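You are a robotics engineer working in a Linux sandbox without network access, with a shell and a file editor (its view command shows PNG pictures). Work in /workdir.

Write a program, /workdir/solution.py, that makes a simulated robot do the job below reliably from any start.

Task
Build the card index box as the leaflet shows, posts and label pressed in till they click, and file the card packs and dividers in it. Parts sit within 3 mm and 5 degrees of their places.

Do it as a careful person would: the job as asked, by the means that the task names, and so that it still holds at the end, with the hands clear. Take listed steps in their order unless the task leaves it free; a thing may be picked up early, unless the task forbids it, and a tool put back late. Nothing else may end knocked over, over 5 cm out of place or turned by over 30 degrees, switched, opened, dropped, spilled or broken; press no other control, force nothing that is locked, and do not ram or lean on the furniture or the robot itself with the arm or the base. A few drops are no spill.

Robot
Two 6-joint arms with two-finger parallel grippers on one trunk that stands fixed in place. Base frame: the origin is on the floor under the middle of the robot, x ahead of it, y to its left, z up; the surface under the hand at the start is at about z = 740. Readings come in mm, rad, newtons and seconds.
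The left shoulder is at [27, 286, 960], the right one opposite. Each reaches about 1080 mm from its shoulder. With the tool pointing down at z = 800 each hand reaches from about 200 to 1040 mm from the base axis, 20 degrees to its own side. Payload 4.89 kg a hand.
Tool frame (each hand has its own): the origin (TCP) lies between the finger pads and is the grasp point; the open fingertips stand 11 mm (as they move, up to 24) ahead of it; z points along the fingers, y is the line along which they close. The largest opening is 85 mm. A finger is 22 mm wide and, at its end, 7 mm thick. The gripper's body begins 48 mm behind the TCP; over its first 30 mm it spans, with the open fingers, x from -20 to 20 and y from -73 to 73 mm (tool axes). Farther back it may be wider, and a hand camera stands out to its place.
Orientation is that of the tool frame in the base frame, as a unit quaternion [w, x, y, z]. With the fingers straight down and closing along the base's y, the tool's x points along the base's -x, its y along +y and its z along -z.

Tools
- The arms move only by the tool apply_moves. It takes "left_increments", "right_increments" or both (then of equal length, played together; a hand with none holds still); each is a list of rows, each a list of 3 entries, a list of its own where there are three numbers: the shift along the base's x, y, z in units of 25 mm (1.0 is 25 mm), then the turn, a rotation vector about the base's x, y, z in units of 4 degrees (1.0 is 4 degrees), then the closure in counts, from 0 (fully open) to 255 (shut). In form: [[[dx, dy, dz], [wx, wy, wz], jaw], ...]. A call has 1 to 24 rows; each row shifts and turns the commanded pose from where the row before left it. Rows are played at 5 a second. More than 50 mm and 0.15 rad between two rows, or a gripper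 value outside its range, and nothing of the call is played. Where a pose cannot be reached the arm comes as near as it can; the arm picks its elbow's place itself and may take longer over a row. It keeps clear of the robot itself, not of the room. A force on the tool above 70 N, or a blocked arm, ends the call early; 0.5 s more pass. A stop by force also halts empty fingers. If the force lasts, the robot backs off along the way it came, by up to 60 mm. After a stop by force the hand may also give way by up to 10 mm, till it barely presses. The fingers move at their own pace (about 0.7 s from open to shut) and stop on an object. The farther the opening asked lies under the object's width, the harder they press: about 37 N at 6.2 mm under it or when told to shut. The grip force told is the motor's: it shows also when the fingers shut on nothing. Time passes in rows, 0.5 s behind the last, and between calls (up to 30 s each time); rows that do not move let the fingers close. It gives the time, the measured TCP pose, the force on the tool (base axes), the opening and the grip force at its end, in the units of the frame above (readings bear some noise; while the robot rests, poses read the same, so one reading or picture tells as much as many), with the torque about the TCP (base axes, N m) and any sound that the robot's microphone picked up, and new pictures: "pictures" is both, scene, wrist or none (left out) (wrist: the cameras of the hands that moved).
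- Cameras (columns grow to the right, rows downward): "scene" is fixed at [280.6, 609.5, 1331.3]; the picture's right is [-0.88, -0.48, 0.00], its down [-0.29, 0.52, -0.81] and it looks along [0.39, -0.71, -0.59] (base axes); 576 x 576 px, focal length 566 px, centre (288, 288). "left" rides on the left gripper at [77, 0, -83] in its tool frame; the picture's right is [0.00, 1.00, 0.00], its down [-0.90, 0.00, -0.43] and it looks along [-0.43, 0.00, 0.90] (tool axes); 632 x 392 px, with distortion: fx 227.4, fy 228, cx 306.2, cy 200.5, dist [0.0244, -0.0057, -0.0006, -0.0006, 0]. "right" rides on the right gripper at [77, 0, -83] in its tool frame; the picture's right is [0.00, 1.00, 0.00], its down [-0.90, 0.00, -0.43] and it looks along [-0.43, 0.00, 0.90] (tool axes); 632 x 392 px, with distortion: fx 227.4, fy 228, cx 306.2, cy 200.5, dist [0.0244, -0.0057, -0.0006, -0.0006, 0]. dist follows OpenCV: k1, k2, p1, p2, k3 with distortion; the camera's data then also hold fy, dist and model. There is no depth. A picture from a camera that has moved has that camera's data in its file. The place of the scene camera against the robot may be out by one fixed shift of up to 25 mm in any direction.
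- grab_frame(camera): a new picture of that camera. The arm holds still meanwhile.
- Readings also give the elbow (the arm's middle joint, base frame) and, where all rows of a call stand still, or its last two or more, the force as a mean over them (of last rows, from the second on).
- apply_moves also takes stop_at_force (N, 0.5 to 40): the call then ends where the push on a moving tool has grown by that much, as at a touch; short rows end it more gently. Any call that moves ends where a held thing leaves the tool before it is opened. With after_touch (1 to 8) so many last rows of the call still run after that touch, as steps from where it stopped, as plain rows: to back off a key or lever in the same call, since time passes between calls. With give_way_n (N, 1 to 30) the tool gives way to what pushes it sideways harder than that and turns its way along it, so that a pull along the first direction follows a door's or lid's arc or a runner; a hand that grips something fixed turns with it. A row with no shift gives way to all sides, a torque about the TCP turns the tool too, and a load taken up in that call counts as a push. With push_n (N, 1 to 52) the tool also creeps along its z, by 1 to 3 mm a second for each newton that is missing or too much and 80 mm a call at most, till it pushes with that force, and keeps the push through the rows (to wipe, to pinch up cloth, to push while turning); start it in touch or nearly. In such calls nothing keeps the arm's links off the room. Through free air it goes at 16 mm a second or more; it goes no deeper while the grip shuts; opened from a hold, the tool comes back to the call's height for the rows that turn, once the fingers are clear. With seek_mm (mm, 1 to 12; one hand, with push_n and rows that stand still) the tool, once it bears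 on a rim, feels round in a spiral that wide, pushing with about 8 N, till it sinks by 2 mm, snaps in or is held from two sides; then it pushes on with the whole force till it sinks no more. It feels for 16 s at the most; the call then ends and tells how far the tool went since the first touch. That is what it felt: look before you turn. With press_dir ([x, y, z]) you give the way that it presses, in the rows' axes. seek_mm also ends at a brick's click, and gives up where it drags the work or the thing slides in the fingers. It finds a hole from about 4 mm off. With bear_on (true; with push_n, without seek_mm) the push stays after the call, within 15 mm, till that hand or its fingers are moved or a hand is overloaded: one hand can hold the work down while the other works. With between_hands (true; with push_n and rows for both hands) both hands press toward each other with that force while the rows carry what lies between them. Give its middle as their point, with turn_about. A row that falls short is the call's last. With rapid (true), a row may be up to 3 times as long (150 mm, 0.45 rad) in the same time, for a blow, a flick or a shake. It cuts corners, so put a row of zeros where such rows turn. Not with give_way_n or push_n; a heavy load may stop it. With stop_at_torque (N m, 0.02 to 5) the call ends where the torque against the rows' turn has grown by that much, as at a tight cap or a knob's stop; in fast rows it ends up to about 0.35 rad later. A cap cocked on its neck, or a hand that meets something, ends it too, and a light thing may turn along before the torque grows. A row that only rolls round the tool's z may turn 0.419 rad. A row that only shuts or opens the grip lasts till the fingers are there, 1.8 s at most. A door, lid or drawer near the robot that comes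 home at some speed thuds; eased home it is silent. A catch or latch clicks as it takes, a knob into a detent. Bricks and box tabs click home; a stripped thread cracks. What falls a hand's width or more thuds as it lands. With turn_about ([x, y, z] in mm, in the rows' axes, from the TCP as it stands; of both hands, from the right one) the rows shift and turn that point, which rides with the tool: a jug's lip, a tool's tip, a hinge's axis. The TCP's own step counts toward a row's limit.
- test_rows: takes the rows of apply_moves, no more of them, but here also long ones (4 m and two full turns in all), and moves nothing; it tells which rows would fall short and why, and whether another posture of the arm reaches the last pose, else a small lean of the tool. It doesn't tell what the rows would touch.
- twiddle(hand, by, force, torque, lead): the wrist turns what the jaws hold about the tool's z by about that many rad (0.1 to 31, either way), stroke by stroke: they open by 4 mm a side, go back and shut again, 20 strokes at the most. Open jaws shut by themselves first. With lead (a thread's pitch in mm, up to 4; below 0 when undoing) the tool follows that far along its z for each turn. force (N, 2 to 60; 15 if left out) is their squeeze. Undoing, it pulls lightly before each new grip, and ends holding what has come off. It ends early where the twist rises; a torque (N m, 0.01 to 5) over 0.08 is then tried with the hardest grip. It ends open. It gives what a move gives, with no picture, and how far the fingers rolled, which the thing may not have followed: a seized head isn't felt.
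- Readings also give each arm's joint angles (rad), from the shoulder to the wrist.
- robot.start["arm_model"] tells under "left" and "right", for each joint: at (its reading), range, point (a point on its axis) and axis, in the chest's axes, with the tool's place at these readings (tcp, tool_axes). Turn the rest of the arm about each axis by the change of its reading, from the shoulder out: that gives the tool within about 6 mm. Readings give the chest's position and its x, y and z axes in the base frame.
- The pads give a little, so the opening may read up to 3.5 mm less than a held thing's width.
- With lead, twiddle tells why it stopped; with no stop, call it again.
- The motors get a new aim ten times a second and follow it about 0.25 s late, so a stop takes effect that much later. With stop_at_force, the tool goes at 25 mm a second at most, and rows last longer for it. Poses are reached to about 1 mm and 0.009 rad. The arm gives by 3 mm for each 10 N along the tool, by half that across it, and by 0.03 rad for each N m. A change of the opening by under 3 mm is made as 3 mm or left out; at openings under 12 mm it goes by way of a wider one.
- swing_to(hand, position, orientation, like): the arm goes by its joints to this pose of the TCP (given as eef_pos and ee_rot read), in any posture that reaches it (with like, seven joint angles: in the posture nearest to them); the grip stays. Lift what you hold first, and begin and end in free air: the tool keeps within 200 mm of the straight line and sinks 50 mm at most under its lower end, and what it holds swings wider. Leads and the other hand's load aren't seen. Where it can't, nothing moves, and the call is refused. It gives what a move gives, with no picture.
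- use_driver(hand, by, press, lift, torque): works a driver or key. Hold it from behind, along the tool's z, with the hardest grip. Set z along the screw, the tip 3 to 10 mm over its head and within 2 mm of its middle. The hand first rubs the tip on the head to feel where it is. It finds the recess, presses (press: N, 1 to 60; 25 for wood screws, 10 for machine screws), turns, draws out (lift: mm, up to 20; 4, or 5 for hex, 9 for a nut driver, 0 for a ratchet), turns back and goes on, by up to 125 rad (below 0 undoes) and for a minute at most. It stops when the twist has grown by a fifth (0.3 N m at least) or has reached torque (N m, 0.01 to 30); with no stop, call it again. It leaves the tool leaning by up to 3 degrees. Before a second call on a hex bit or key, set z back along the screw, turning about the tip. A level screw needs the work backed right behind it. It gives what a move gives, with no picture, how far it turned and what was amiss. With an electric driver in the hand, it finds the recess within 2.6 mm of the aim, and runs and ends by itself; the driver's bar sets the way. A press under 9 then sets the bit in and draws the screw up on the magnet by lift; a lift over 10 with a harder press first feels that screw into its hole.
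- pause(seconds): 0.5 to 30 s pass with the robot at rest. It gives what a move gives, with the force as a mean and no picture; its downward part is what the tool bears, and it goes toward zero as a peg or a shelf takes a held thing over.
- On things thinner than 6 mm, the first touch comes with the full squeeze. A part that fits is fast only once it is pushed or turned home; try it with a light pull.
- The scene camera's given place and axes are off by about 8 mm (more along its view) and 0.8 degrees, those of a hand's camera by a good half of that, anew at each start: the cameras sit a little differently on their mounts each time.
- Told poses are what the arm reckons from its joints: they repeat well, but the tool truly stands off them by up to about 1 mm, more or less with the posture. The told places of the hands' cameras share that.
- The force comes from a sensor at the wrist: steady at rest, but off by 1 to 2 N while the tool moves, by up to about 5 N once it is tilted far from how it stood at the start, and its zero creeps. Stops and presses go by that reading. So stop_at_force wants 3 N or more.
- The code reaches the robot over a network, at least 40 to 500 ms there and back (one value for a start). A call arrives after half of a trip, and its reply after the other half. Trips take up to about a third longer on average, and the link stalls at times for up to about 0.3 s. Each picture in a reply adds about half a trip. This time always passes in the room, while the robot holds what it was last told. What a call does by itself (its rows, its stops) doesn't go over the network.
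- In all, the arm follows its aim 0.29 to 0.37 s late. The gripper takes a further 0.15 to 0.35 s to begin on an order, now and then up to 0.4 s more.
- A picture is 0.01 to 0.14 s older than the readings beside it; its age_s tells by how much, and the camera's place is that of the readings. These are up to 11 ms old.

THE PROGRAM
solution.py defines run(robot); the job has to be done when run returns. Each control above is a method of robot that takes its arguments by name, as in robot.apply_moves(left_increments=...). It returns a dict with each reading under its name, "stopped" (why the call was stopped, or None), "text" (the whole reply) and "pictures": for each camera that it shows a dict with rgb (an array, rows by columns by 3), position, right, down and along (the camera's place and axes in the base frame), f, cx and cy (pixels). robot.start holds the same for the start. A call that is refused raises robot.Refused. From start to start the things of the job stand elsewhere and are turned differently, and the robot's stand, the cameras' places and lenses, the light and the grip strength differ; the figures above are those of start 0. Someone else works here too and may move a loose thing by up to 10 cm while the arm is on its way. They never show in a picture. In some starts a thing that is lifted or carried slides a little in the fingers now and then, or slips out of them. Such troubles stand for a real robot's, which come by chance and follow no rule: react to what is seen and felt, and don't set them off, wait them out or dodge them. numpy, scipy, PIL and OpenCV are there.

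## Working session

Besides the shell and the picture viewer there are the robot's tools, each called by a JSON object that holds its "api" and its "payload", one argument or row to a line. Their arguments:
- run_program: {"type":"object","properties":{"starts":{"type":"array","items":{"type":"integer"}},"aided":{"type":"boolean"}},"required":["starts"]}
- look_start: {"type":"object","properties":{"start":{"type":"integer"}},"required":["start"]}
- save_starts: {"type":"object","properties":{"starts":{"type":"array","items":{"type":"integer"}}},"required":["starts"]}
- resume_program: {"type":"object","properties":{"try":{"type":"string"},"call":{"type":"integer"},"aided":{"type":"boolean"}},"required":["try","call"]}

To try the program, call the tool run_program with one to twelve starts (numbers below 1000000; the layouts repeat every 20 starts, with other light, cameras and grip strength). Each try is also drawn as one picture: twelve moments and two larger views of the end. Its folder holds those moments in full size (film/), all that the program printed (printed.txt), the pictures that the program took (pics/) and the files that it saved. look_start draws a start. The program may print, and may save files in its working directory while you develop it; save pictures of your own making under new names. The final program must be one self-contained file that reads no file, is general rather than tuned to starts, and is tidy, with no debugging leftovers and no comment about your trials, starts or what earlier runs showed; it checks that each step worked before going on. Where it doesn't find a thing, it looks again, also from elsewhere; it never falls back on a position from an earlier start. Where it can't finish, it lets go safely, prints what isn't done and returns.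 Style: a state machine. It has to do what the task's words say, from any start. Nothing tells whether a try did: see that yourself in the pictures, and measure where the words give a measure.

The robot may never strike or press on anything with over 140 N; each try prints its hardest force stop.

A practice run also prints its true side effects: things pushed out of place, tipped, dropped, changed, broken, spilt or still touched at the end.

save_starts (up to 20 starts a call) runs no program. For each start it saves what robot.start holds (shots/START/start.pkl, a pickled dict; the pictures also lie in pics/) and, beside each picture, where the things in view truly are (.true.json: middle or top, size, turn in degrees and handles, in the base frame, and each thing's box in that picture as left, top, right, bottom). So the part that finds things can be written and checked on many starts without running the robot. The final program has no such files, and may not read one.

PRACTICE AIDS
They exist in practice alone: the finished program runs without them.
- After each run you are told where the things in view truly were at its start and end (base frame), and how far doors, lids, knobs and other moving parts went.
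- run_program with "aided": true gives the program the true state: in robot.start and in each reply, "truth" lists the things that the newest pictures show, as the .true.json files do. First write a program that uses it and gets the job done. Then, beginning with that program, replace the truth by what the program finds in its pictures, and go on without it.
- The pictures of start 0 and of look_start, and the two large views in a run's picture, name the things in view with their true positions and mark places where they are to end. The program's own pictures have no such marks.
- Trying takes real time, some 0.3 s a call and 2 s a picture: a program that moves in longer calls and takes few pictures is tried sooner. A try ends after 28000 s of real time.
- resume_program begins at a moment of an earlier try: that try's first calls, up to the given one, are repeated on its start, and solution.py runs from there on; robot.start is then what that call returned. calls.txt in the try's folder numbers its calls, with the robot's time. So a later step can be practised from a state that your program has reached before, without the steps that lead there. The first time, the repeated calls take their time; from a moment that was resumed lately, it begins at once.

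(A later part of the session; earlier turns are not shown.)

View /workdir/pics/scenes0.png

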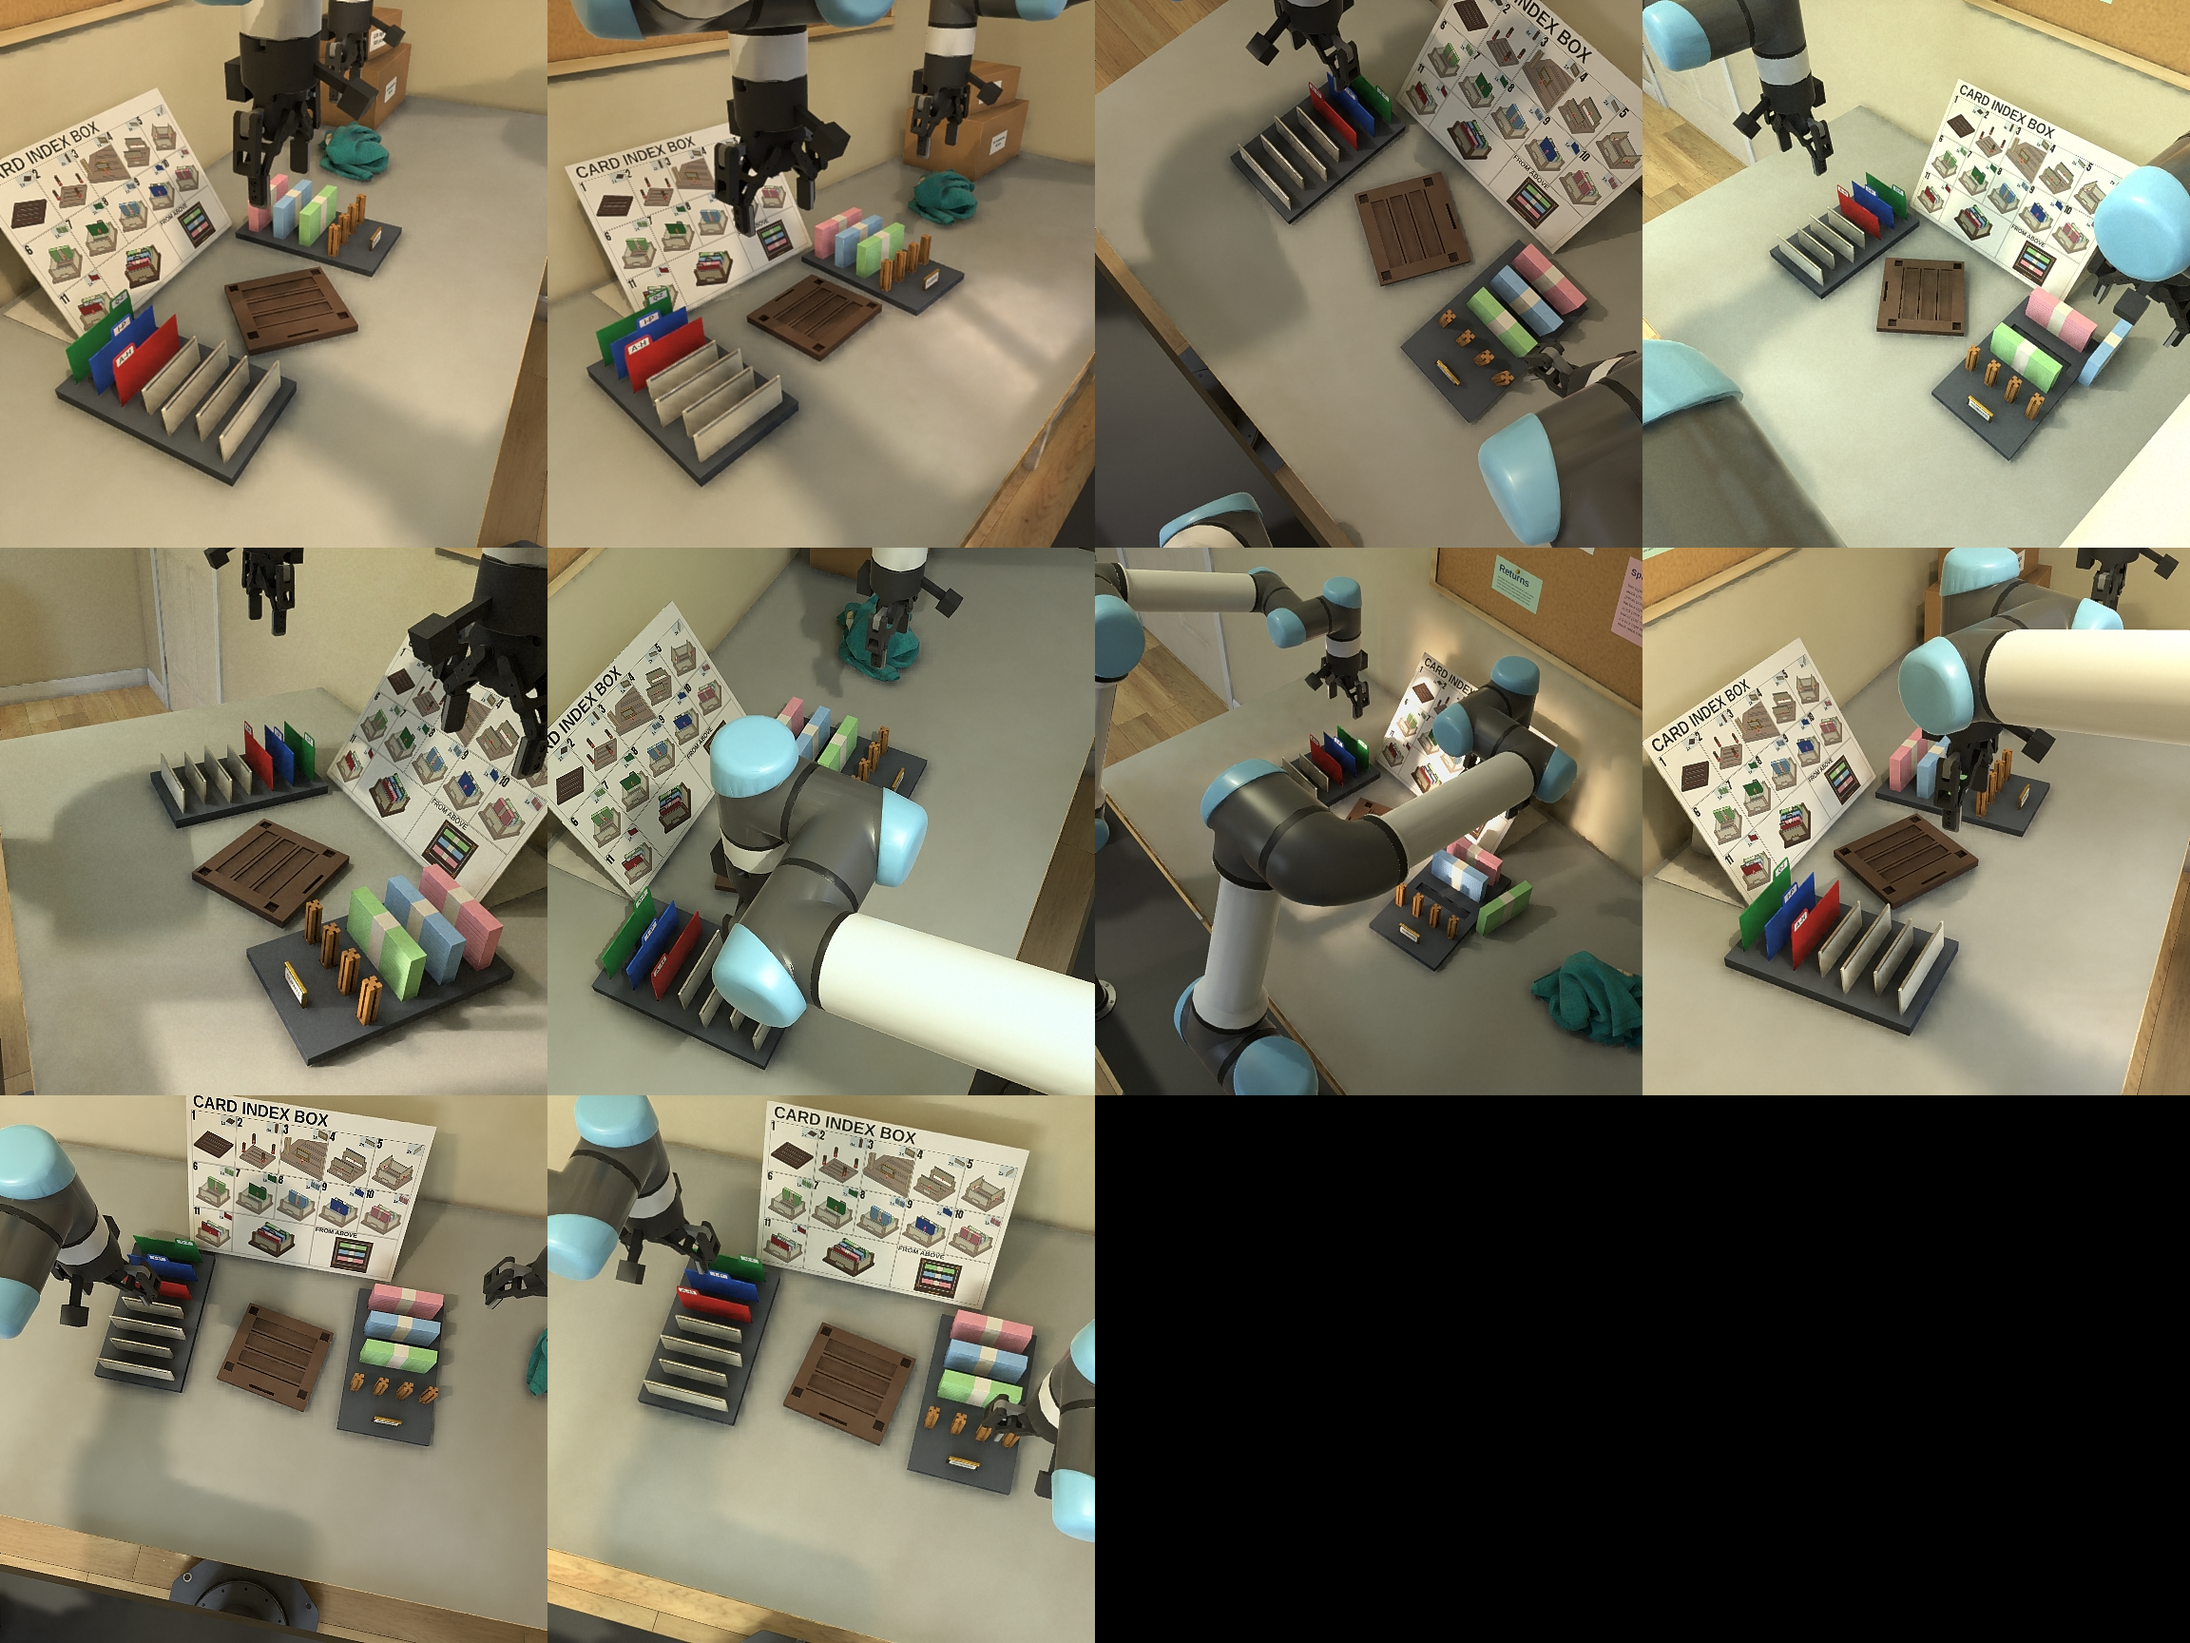

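View /workdir/pics/scenes1.png

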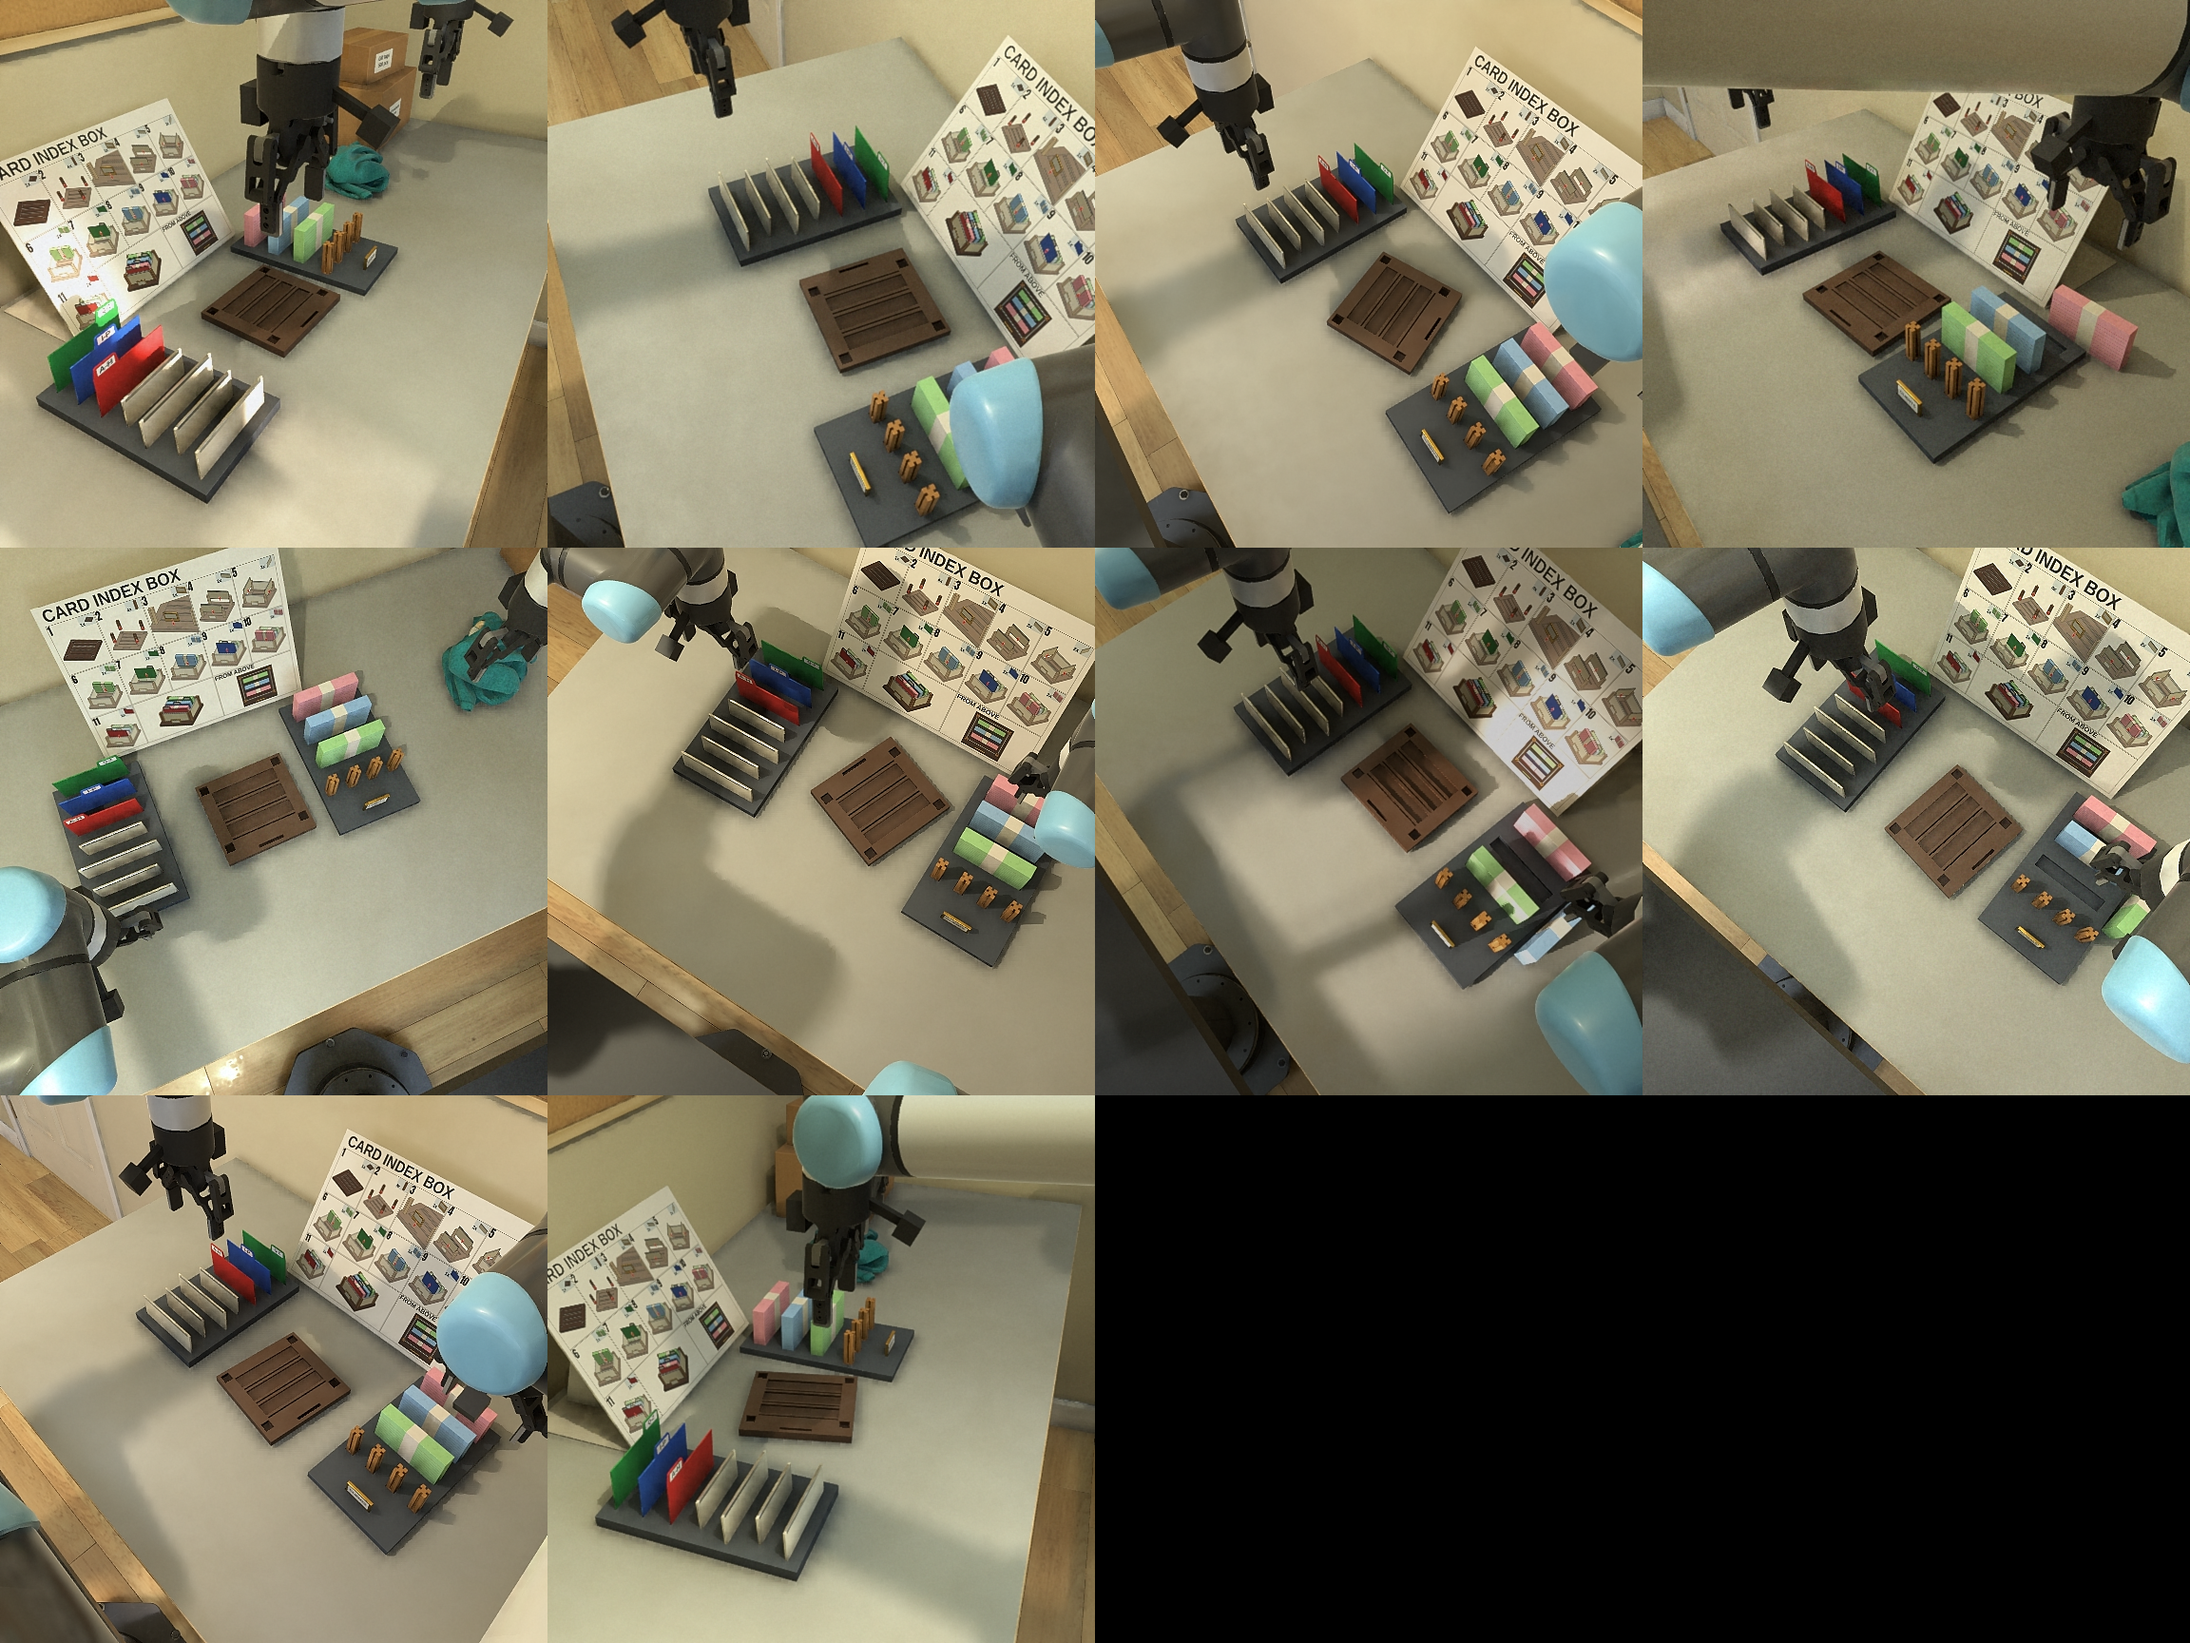

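```bash
cd /workdir; python3 -c "
import pickle,cv2,numpy as np
d=pickle.load(open('shots/9/start.pkl','rb'))['pictures']['scene']
im=d['rgb'][0:240,210:520]
cv2.imwrite('pics/leaf9.png',cv2.resize(im,None,fx=4,fy=4,interpolation=cv2.INTER_CUBIC)[:,:,::-1])
def ray(p,u,v): return p['along']+p['right']*(u-p['cx'])/p['f']+p['down']*(v-p['cy'])/p['f']
for (u,v) in [(220,188),(458,226)]:
    r=ray(d,u,v); print(d['position']+r*(740-d['position'][2])/r[2])
"
```

```text
[783.02457671 203.21405473 740.        ]
[ 819.4510895  -214.20774749  740.        ]
```

View /workdir/pics/leaf9.png

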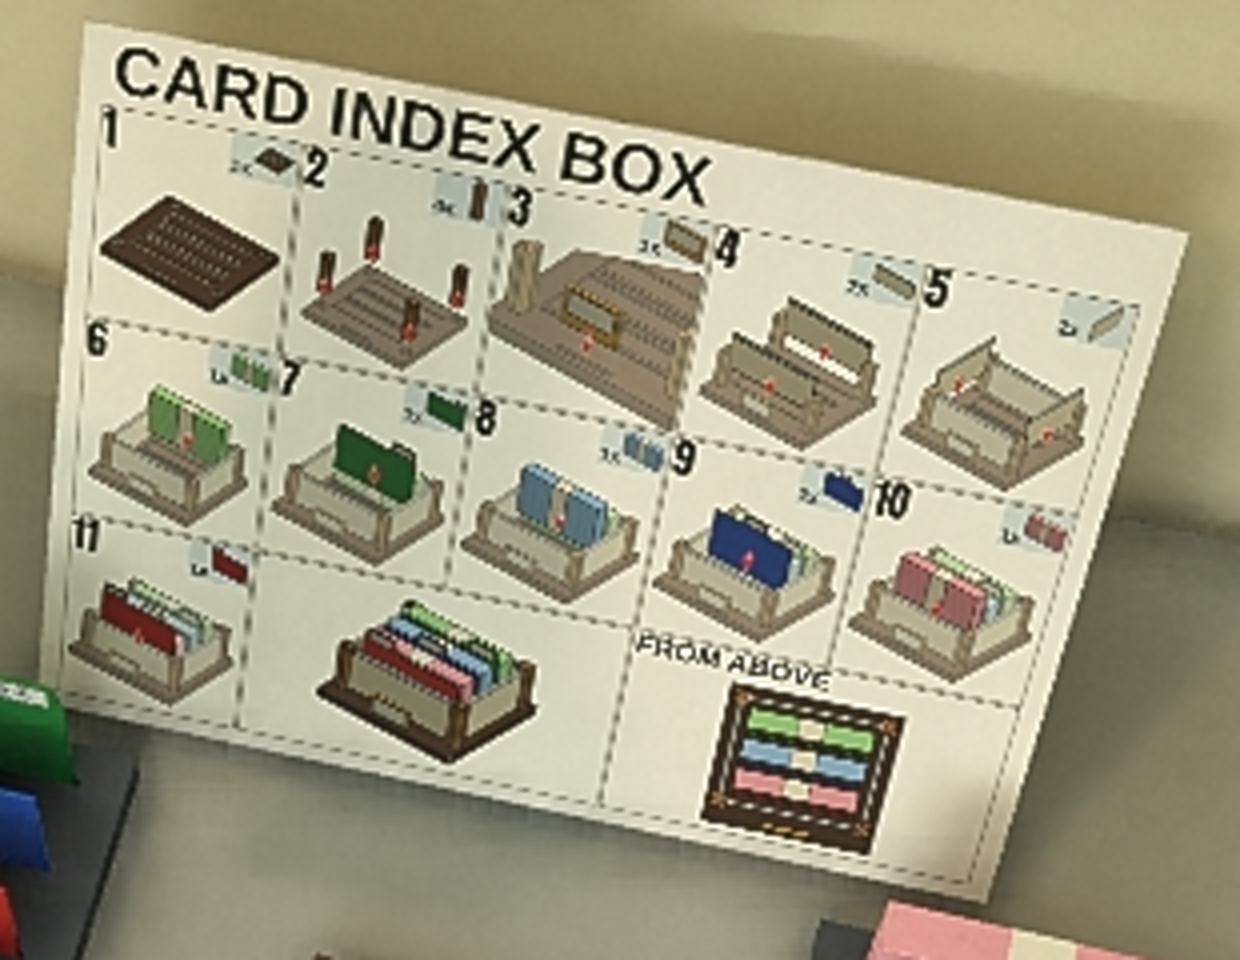

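```bash
mkdir -p /workdir/dev; cd /workdir; cat > dev/xlib.py <<'EOF'
import numpy as np, pickle, time
from scipy.spatial.transform import Rotation as Rot
DOWN=np.array([[-1.,0,0],[0,1,0],[0,0,-1]])
def Rz(d): return Rot.from_euler('z',d,degrees=True).as_matrix()
def Ry(d): return Rot.from_euler('y',d,degrees=True).as_matrix()
def Rx(d): return Rot.from_euler('x',d,degrees=True).as_matrix()
def q2R(q): return Rot.from_quat([q[1],q[2],q[3],q[0]]).as_matrix()
class X:
    def __init__(s,robot):
        s.r=robot; s.last=robot.start; s.jaw={'left':0,'right':0}; s.log=[]
    def pose(s,h): return np.array(s.last[h+'_eef_pos'],float),q2R(s.last[h+'_ee_rot'])
    def rows(s,h,p,R,step=40,astep=0.13,jaw=None,n=None):
        p0,R0=s.pose(h)
        d=np.array(p,float)-p0; w=Rot.from_matrix(R@R0.T).as_rotvec()
        if n is None: n=int(max(1,np.ceil(np.linalg.norm(d)/step),np.ceil(np.linalg.norm(w)/astep)))
        if jaw is not None: s.jaw[h]=jaw
        return [[list(d/n/25),list(np.degrees(w)/n/4),s.jaw[h]] for _ in range(n)]
    def play(s,h,rows,**kw):
        for i in range(0,len(rows),24):
            s.last=s.r.apply_moves(**{h+'_increments':rows[i:i+24]},**kw)
            if s.last['stopped']: print('STOP',s.last['stopped']); break
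        return s.last
    def go(s,h,p,R,step=40,jaw=None,**kw):
        return s.play(h,s.rows(h,p,R,step,jaw=jaw),**kw)
    def shot(s,cam,name):
        o=s.r.grab_frame(camera=cam)
        s.log.append((name,cam,o,s.last))
        return o
    def save(s,fn='log.pkl'): pickle.dump(s.log,open(fn,'wb'))
EOF
cat dev/xlib.py > solution.py; cat >> solution.py <<'EOF'
def run(robot):
    x=X(robot)
    x.go('left',[550,350,1050],DOWN)
    print(x.last['text'])
    # leaflet: camera looks along the leaflet normal
    R=Ry(-30)@DOWN
    for (px,z) in [(770,850),(805,930),(840,1010)]:
        for y in [-120,0,120]:
            x.go('right',[px,y-0,z],Rz(5)@R)
            o=x.shot('right',f'leaf{z}_{y}')
    print(o['text'],o.keys())
    x.go('right',[634,-2,950],DOWN)
    x.go('right',[650,-2,800],DOWN); x.shot('right','base')
    x.go('right',[680,-2,790],Ry(25.5)@DOWN); x.shot('right','base')
    x.go('right',[600,-2,950],DOWN)
    x.go('right',[595,-215,900],DOWN)
    x.go('right',[600,-215,850],DOWN); x.shot('right','posts')
    x.go('right',[520,-215,820],DOWN); x.shot('right','posts')
    x.go('right',[500,-215,800],Ry(-30)@DOWN); x.shot('right','posts')
    x.go('right',[500,-300,1000],DOWN)
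    x.go('left',[560,255,870],DOWN); x.shot('left','panels')
    x.go('left',[490,255,830],Ry(-30)@DOWN); x.shot('left','panels')
    x.go('left',[560,255,900],DOWN)
    x.go('left',[700,255,890],DOWN); x.shot('left','div')
    x.go('left',[650,255,880],Ry(-30)@DOWN); x.shot('left','div')
    x.go('left',[610,255,870],Rz(90)@DOWN); x.shot('left','div')
    x.save()
EOF
```

```text
(no output)
```

{"api": "run_program", "payload": {
  "starts": [9],
  "aided": true
}}

```text
start 9: the program ran to its end; ended at 60 s after 44 calls; force stops 0; side effects: none; picture: runs/003_start9/film.png
truly, at the start (base frame, mm): index box base middle [634.0, -2.0, 748.0], turned -99.0 degrees; long box panel middle [530.0, 255.0, 775.0], turned -90.0 degrees; short box panel middle [572.0, 255.0, 775.0], turned -90.0 degrees; long box panel middle [614.0, 255.0, 775.0], turned -90.0 degrees; short box panel middle [656.0, 255.0, 775.0], turned -90.0 degrees; red divider middle [695.0, 255.0, 795.0], turned -90.0 degrees; blue divider middle [737.0, 255.0, 795.0], turned -90.0 degrees; green divider middle [779.0, 255.0, 795.0], turned -90.0 degrees; pink card pack middle [769.0, -215.0, 784.0], turned -90.0 degrees; blue card pack middle [713.0, -215.0, 784.0], turned -90.0 degrees; green card pack middle [657.0, -215.0, 784.0], turned -90.0 degrees; grooved corner post middle [595.0, -149.0, 780.0], turned -90.0 degrees; grooved corner post middle [595.0, -193.0, 780.0], turned -90.0 degrees; grooved corner post middle [595.0, -237.0, 780.0], turned -90.0 degrees; grooved corner post middle [595.0, -281.0, 780.0], turned -90.0 degrees; brass label holder middle [537.0, -215.0, 763.0], turned -90.0 degrees
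truly, at the end (base frame, mm): index box base middle [634.0, -2.0, 748.0], turned -99.0 degrees; long box panel middle [530.0, 255.0, 775.0], turned -90.0 degrees; short box panel middle [572.0, 255.0, 775.0], turned -90.0 degrees; long box panel middle [614.0, 255.0, 775.0], turned -90.0 degrees; short box panel middle [656.0, 255.0, 775.0], turned -90.0 degrees; red divider middle [695.0, 255.0, 795.0], turned -90.0 degrees; blue divider middle [737.0, 255.0, 795.0], turned -90.0 degrees; green divider middle [779.0, 255.0, 795.0], turned -90.0 degrees; pink card pack middle [769.0, -215.0, 784.0], turned -90.0 degrees; blue card pack middle [713.0, -215.0, 784.0], turned -90.0 degrees; green card pack middle [657.0, -215.0, 784.0], turned -90.0 degrees; grooved corner post middle [595.0, -149.0, 780.0], turned -90.0 degrees; grooved corner post middle [595.0, -193.0, 780.0], turned -90.0 degrees; grooved corner post middle [595.0, -237.0, 780.0], turned -90.0 degrees; grooved corner post middle [595.0, -281.0, 780.0], turned -90.0 degrees; brass label holder middle [537.0, -215.0, 763.0], turned -90.0 degrees
time_s: 1.6
left_eef_pos: [549.2, 350.1, 1050.2]
left_ee_rot: [0.001, 0.0, 1.0, -0.002]
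left_wrist_force: [0.2, -0.4, 0.1]
left_ft_torque: [0.07, 0.06, -0.01]
left_finger_gap: 85.1
left_gripper_force: 0.2
left_joint angles: [-0.134, -0.012, 0.0, 1.824, 1.812, 1.567, -0.134]
left_elbow: [54.9, 412.1, 1385.0]
right_eef_pos: [496.4, -260.5, 1075.5]
right_ee_rot: [0.0, 0.0, 1.0, 0.0]
right_wrist_force: [0.6, -0.3, -0.1]
right_ft_torque: [0.05, 0.09, -0.01]
right_finger_gap: 85.1
right_gripper_force: 0.1
right_joint angles: [0.058, -0.098, 0.0, 1.836, 1.738, 1.571, 0.058]
right_elbow: [17.9, -415.0, 1383.0]
left joints allow a turn about the tool's z of: [2.793, -3.142]
chest position: [-0.1, -0.0, 960.0]
chest axes: [[1.0, 0.0001, 0.0001], [-0.0001, 1.0, 0.0], [-0.0001, 0.0, 1.0]]
taken dict_keys(['stopped', 'text', 'taken', 'truth', 'pictures'])
```

```bash
cd /workdir; ls runs/003_start9 runs/003_start9/*/; cat runs/003_start9/calls.txt | head -20; python3 -c "
import pickle,cv2,numpy as np
L=pickle.load(open('runs/003_start9/log.pkl','rb'))
ims=[l[2]['pictures'][l[1]]['rgb'] for l in L]
print(len(ims), L[0][2]['taken'])
a=[i[::-1,::-1] for i in ims[:9]]
cv2.imwrite('pics/leaf.png',np.vstack([np.hstack([a[r*3+2-c] for c in range(3)]) for r in (2,1,0)])[:,:,::-1])
b=[i[::-1,::-1] for i in ims[9:]]
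for k,i in enumerate(b): cv2.imwrite(f'pics/p{k}.png',cv2.resize(i,None,fx=2,fy=2,interpolation=cv2.INTER_CUBIC)[:,:,::-1])
"
```

```text
runs/003_start9:
calls.txt
film
film.png
log.pkl
pics
printed.txt
solution.py

runs/003_start9/film/:
00_0s.png
01_7s.png
02_13s.png
03_18s.png
04_24s.png
05_30s.png
06_36s.png
07_42s.png
08_47s.png
09_53s.png
10_60s.png
11_60s.png

runs/003_start9/pics/:
000_left.json
000_left.png
000_right.json
000_right.png
000_scene.json
000_scene.png
003_right.json
003_right.png
006_right.json
006_right.png
008_right.json
008_right.png
011_right.json
011_right.png
013_right.json
013_right.png
015_right.json
015_right.png
018_right.json
018_right.png
021_right.json
021_right.png
023_right.json
023_right.png
027_right.json
027_right.png
029_right.json
029_right.png
034_right.json
034_right.png
036_right.json
036_right.png
039_right.json
039_right.png
042_left.json
042_left.png
045_left.json
045_left.png
049_left.json
049_left.png
051_left.json
051_left.png
054_left.json
054_left.png
1 1.6 s apply_moves
2 4.7 s apply_moves
3 5.0 s grab_frame
4 6.8 s apply_moves
5 7.0 s grab_frame
6 9.5 s apply_moves
7 9.8 s grab_frame
8 13.1 s apply_moves
9 13.4 s grab_frame
10 16.0 s apply_moves
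11 16.2 s grab_frame
12 18.1 s apply_moves
13 18.4 s grab_frame
14 21.7 s apply_moves
15 22.0 s grab_frame
16 23.6 s apply_moves
17 23.9 s grab_frame
18 25.6 s apply_moves
19 25.9 s grab_frame
20 28.3 s apply_moves
19 
```

View /workdir/pics/leaf.png

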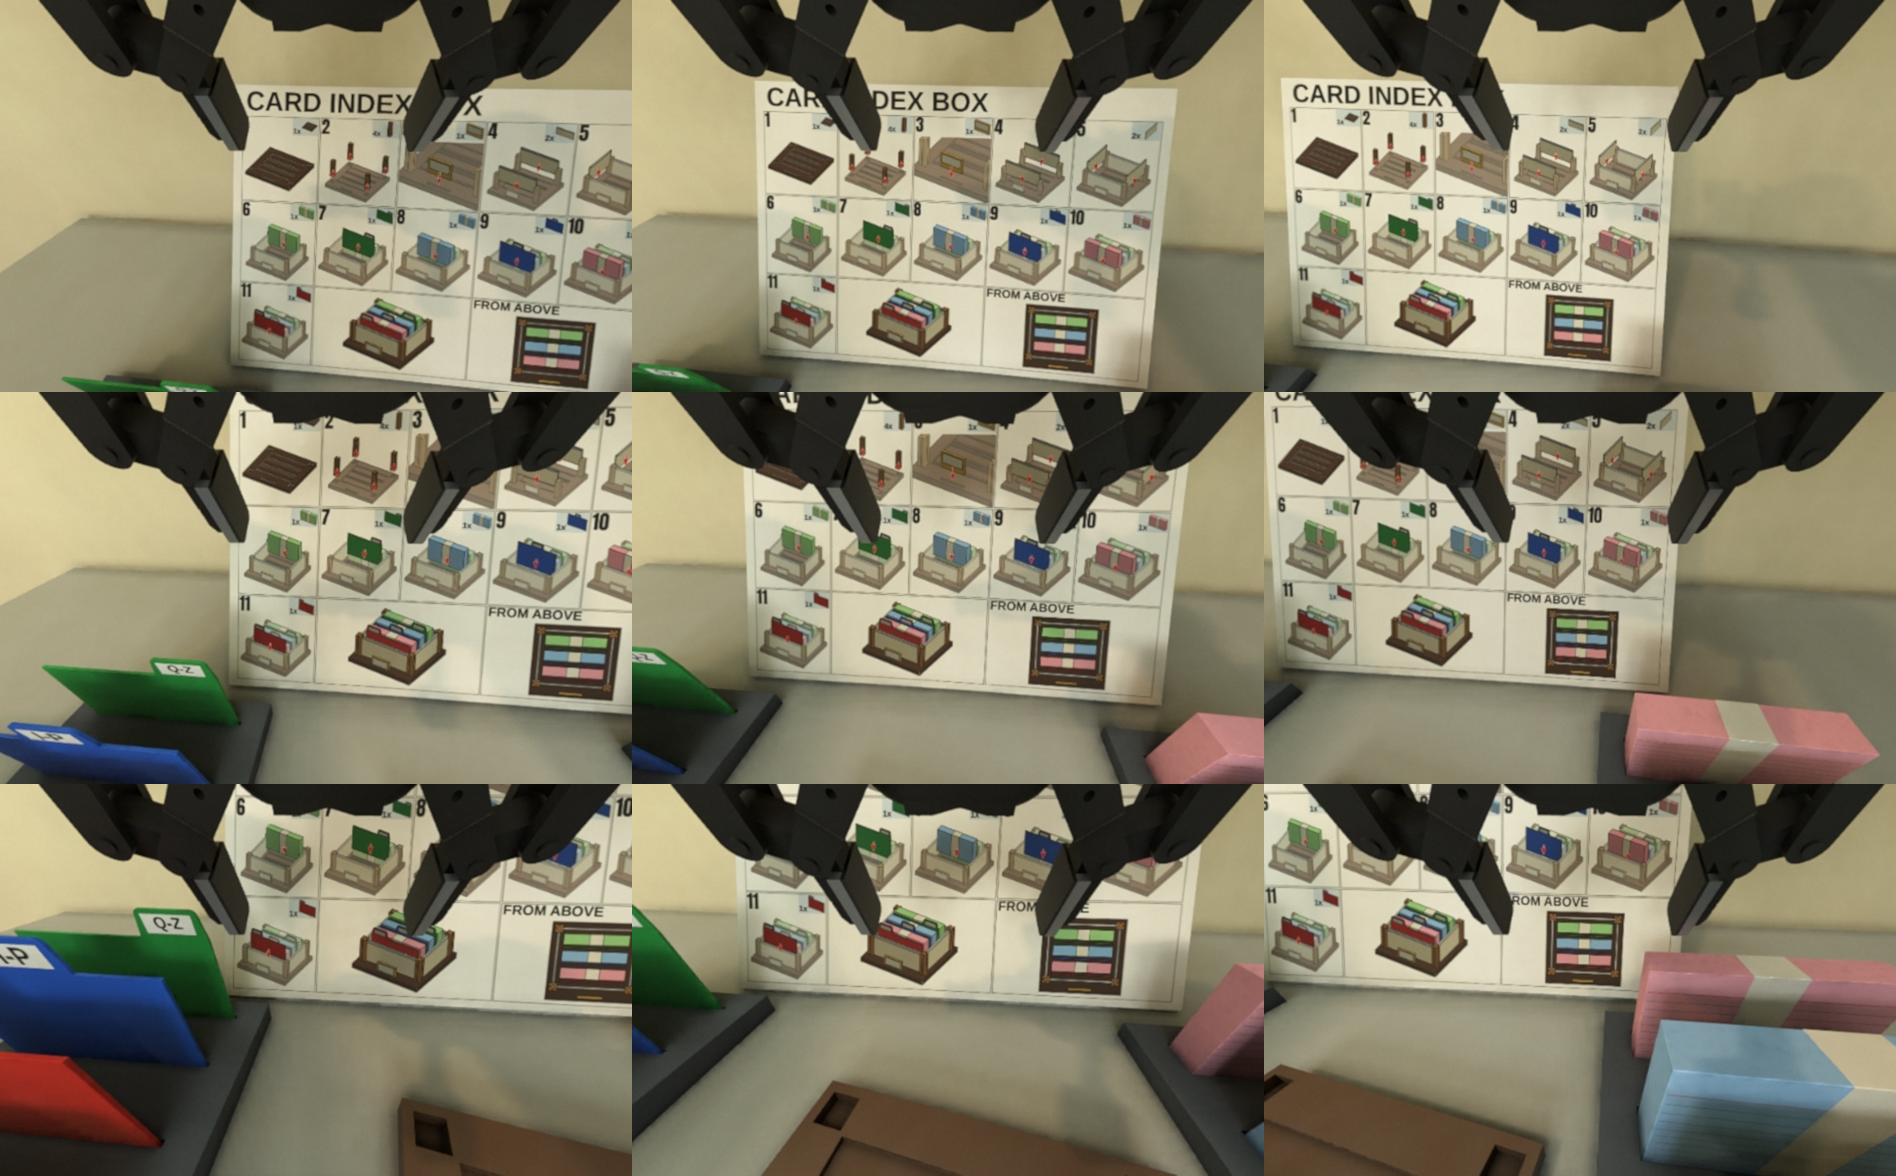

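```bash
cd /workdir; python3 -c "
import cv2,numpy as np
I=[cv2.imread(f'pics/p{k}.png') for k in range(10)]
cv2.imwrite('pics/a.png',np.vstack([I[0],I[1]]))
cv2.imwrite('pics/b.png',np.vstack([np.hstack([I[2][300:,250:1050],I[3][300:,250:1050]]),np.hstack([I[4][100:584,250:1050],I[4][300:,250:1050]])]))
cv2.imwrite('pics/c.png',np.vstack([np.hstack([I[5][100:,150:1100],I[6][100:,150:1100]]),np.hstack([I[7][100:,150:1100],I[9][100:,150:1100]])]))
"
```

```text
(no output)
```

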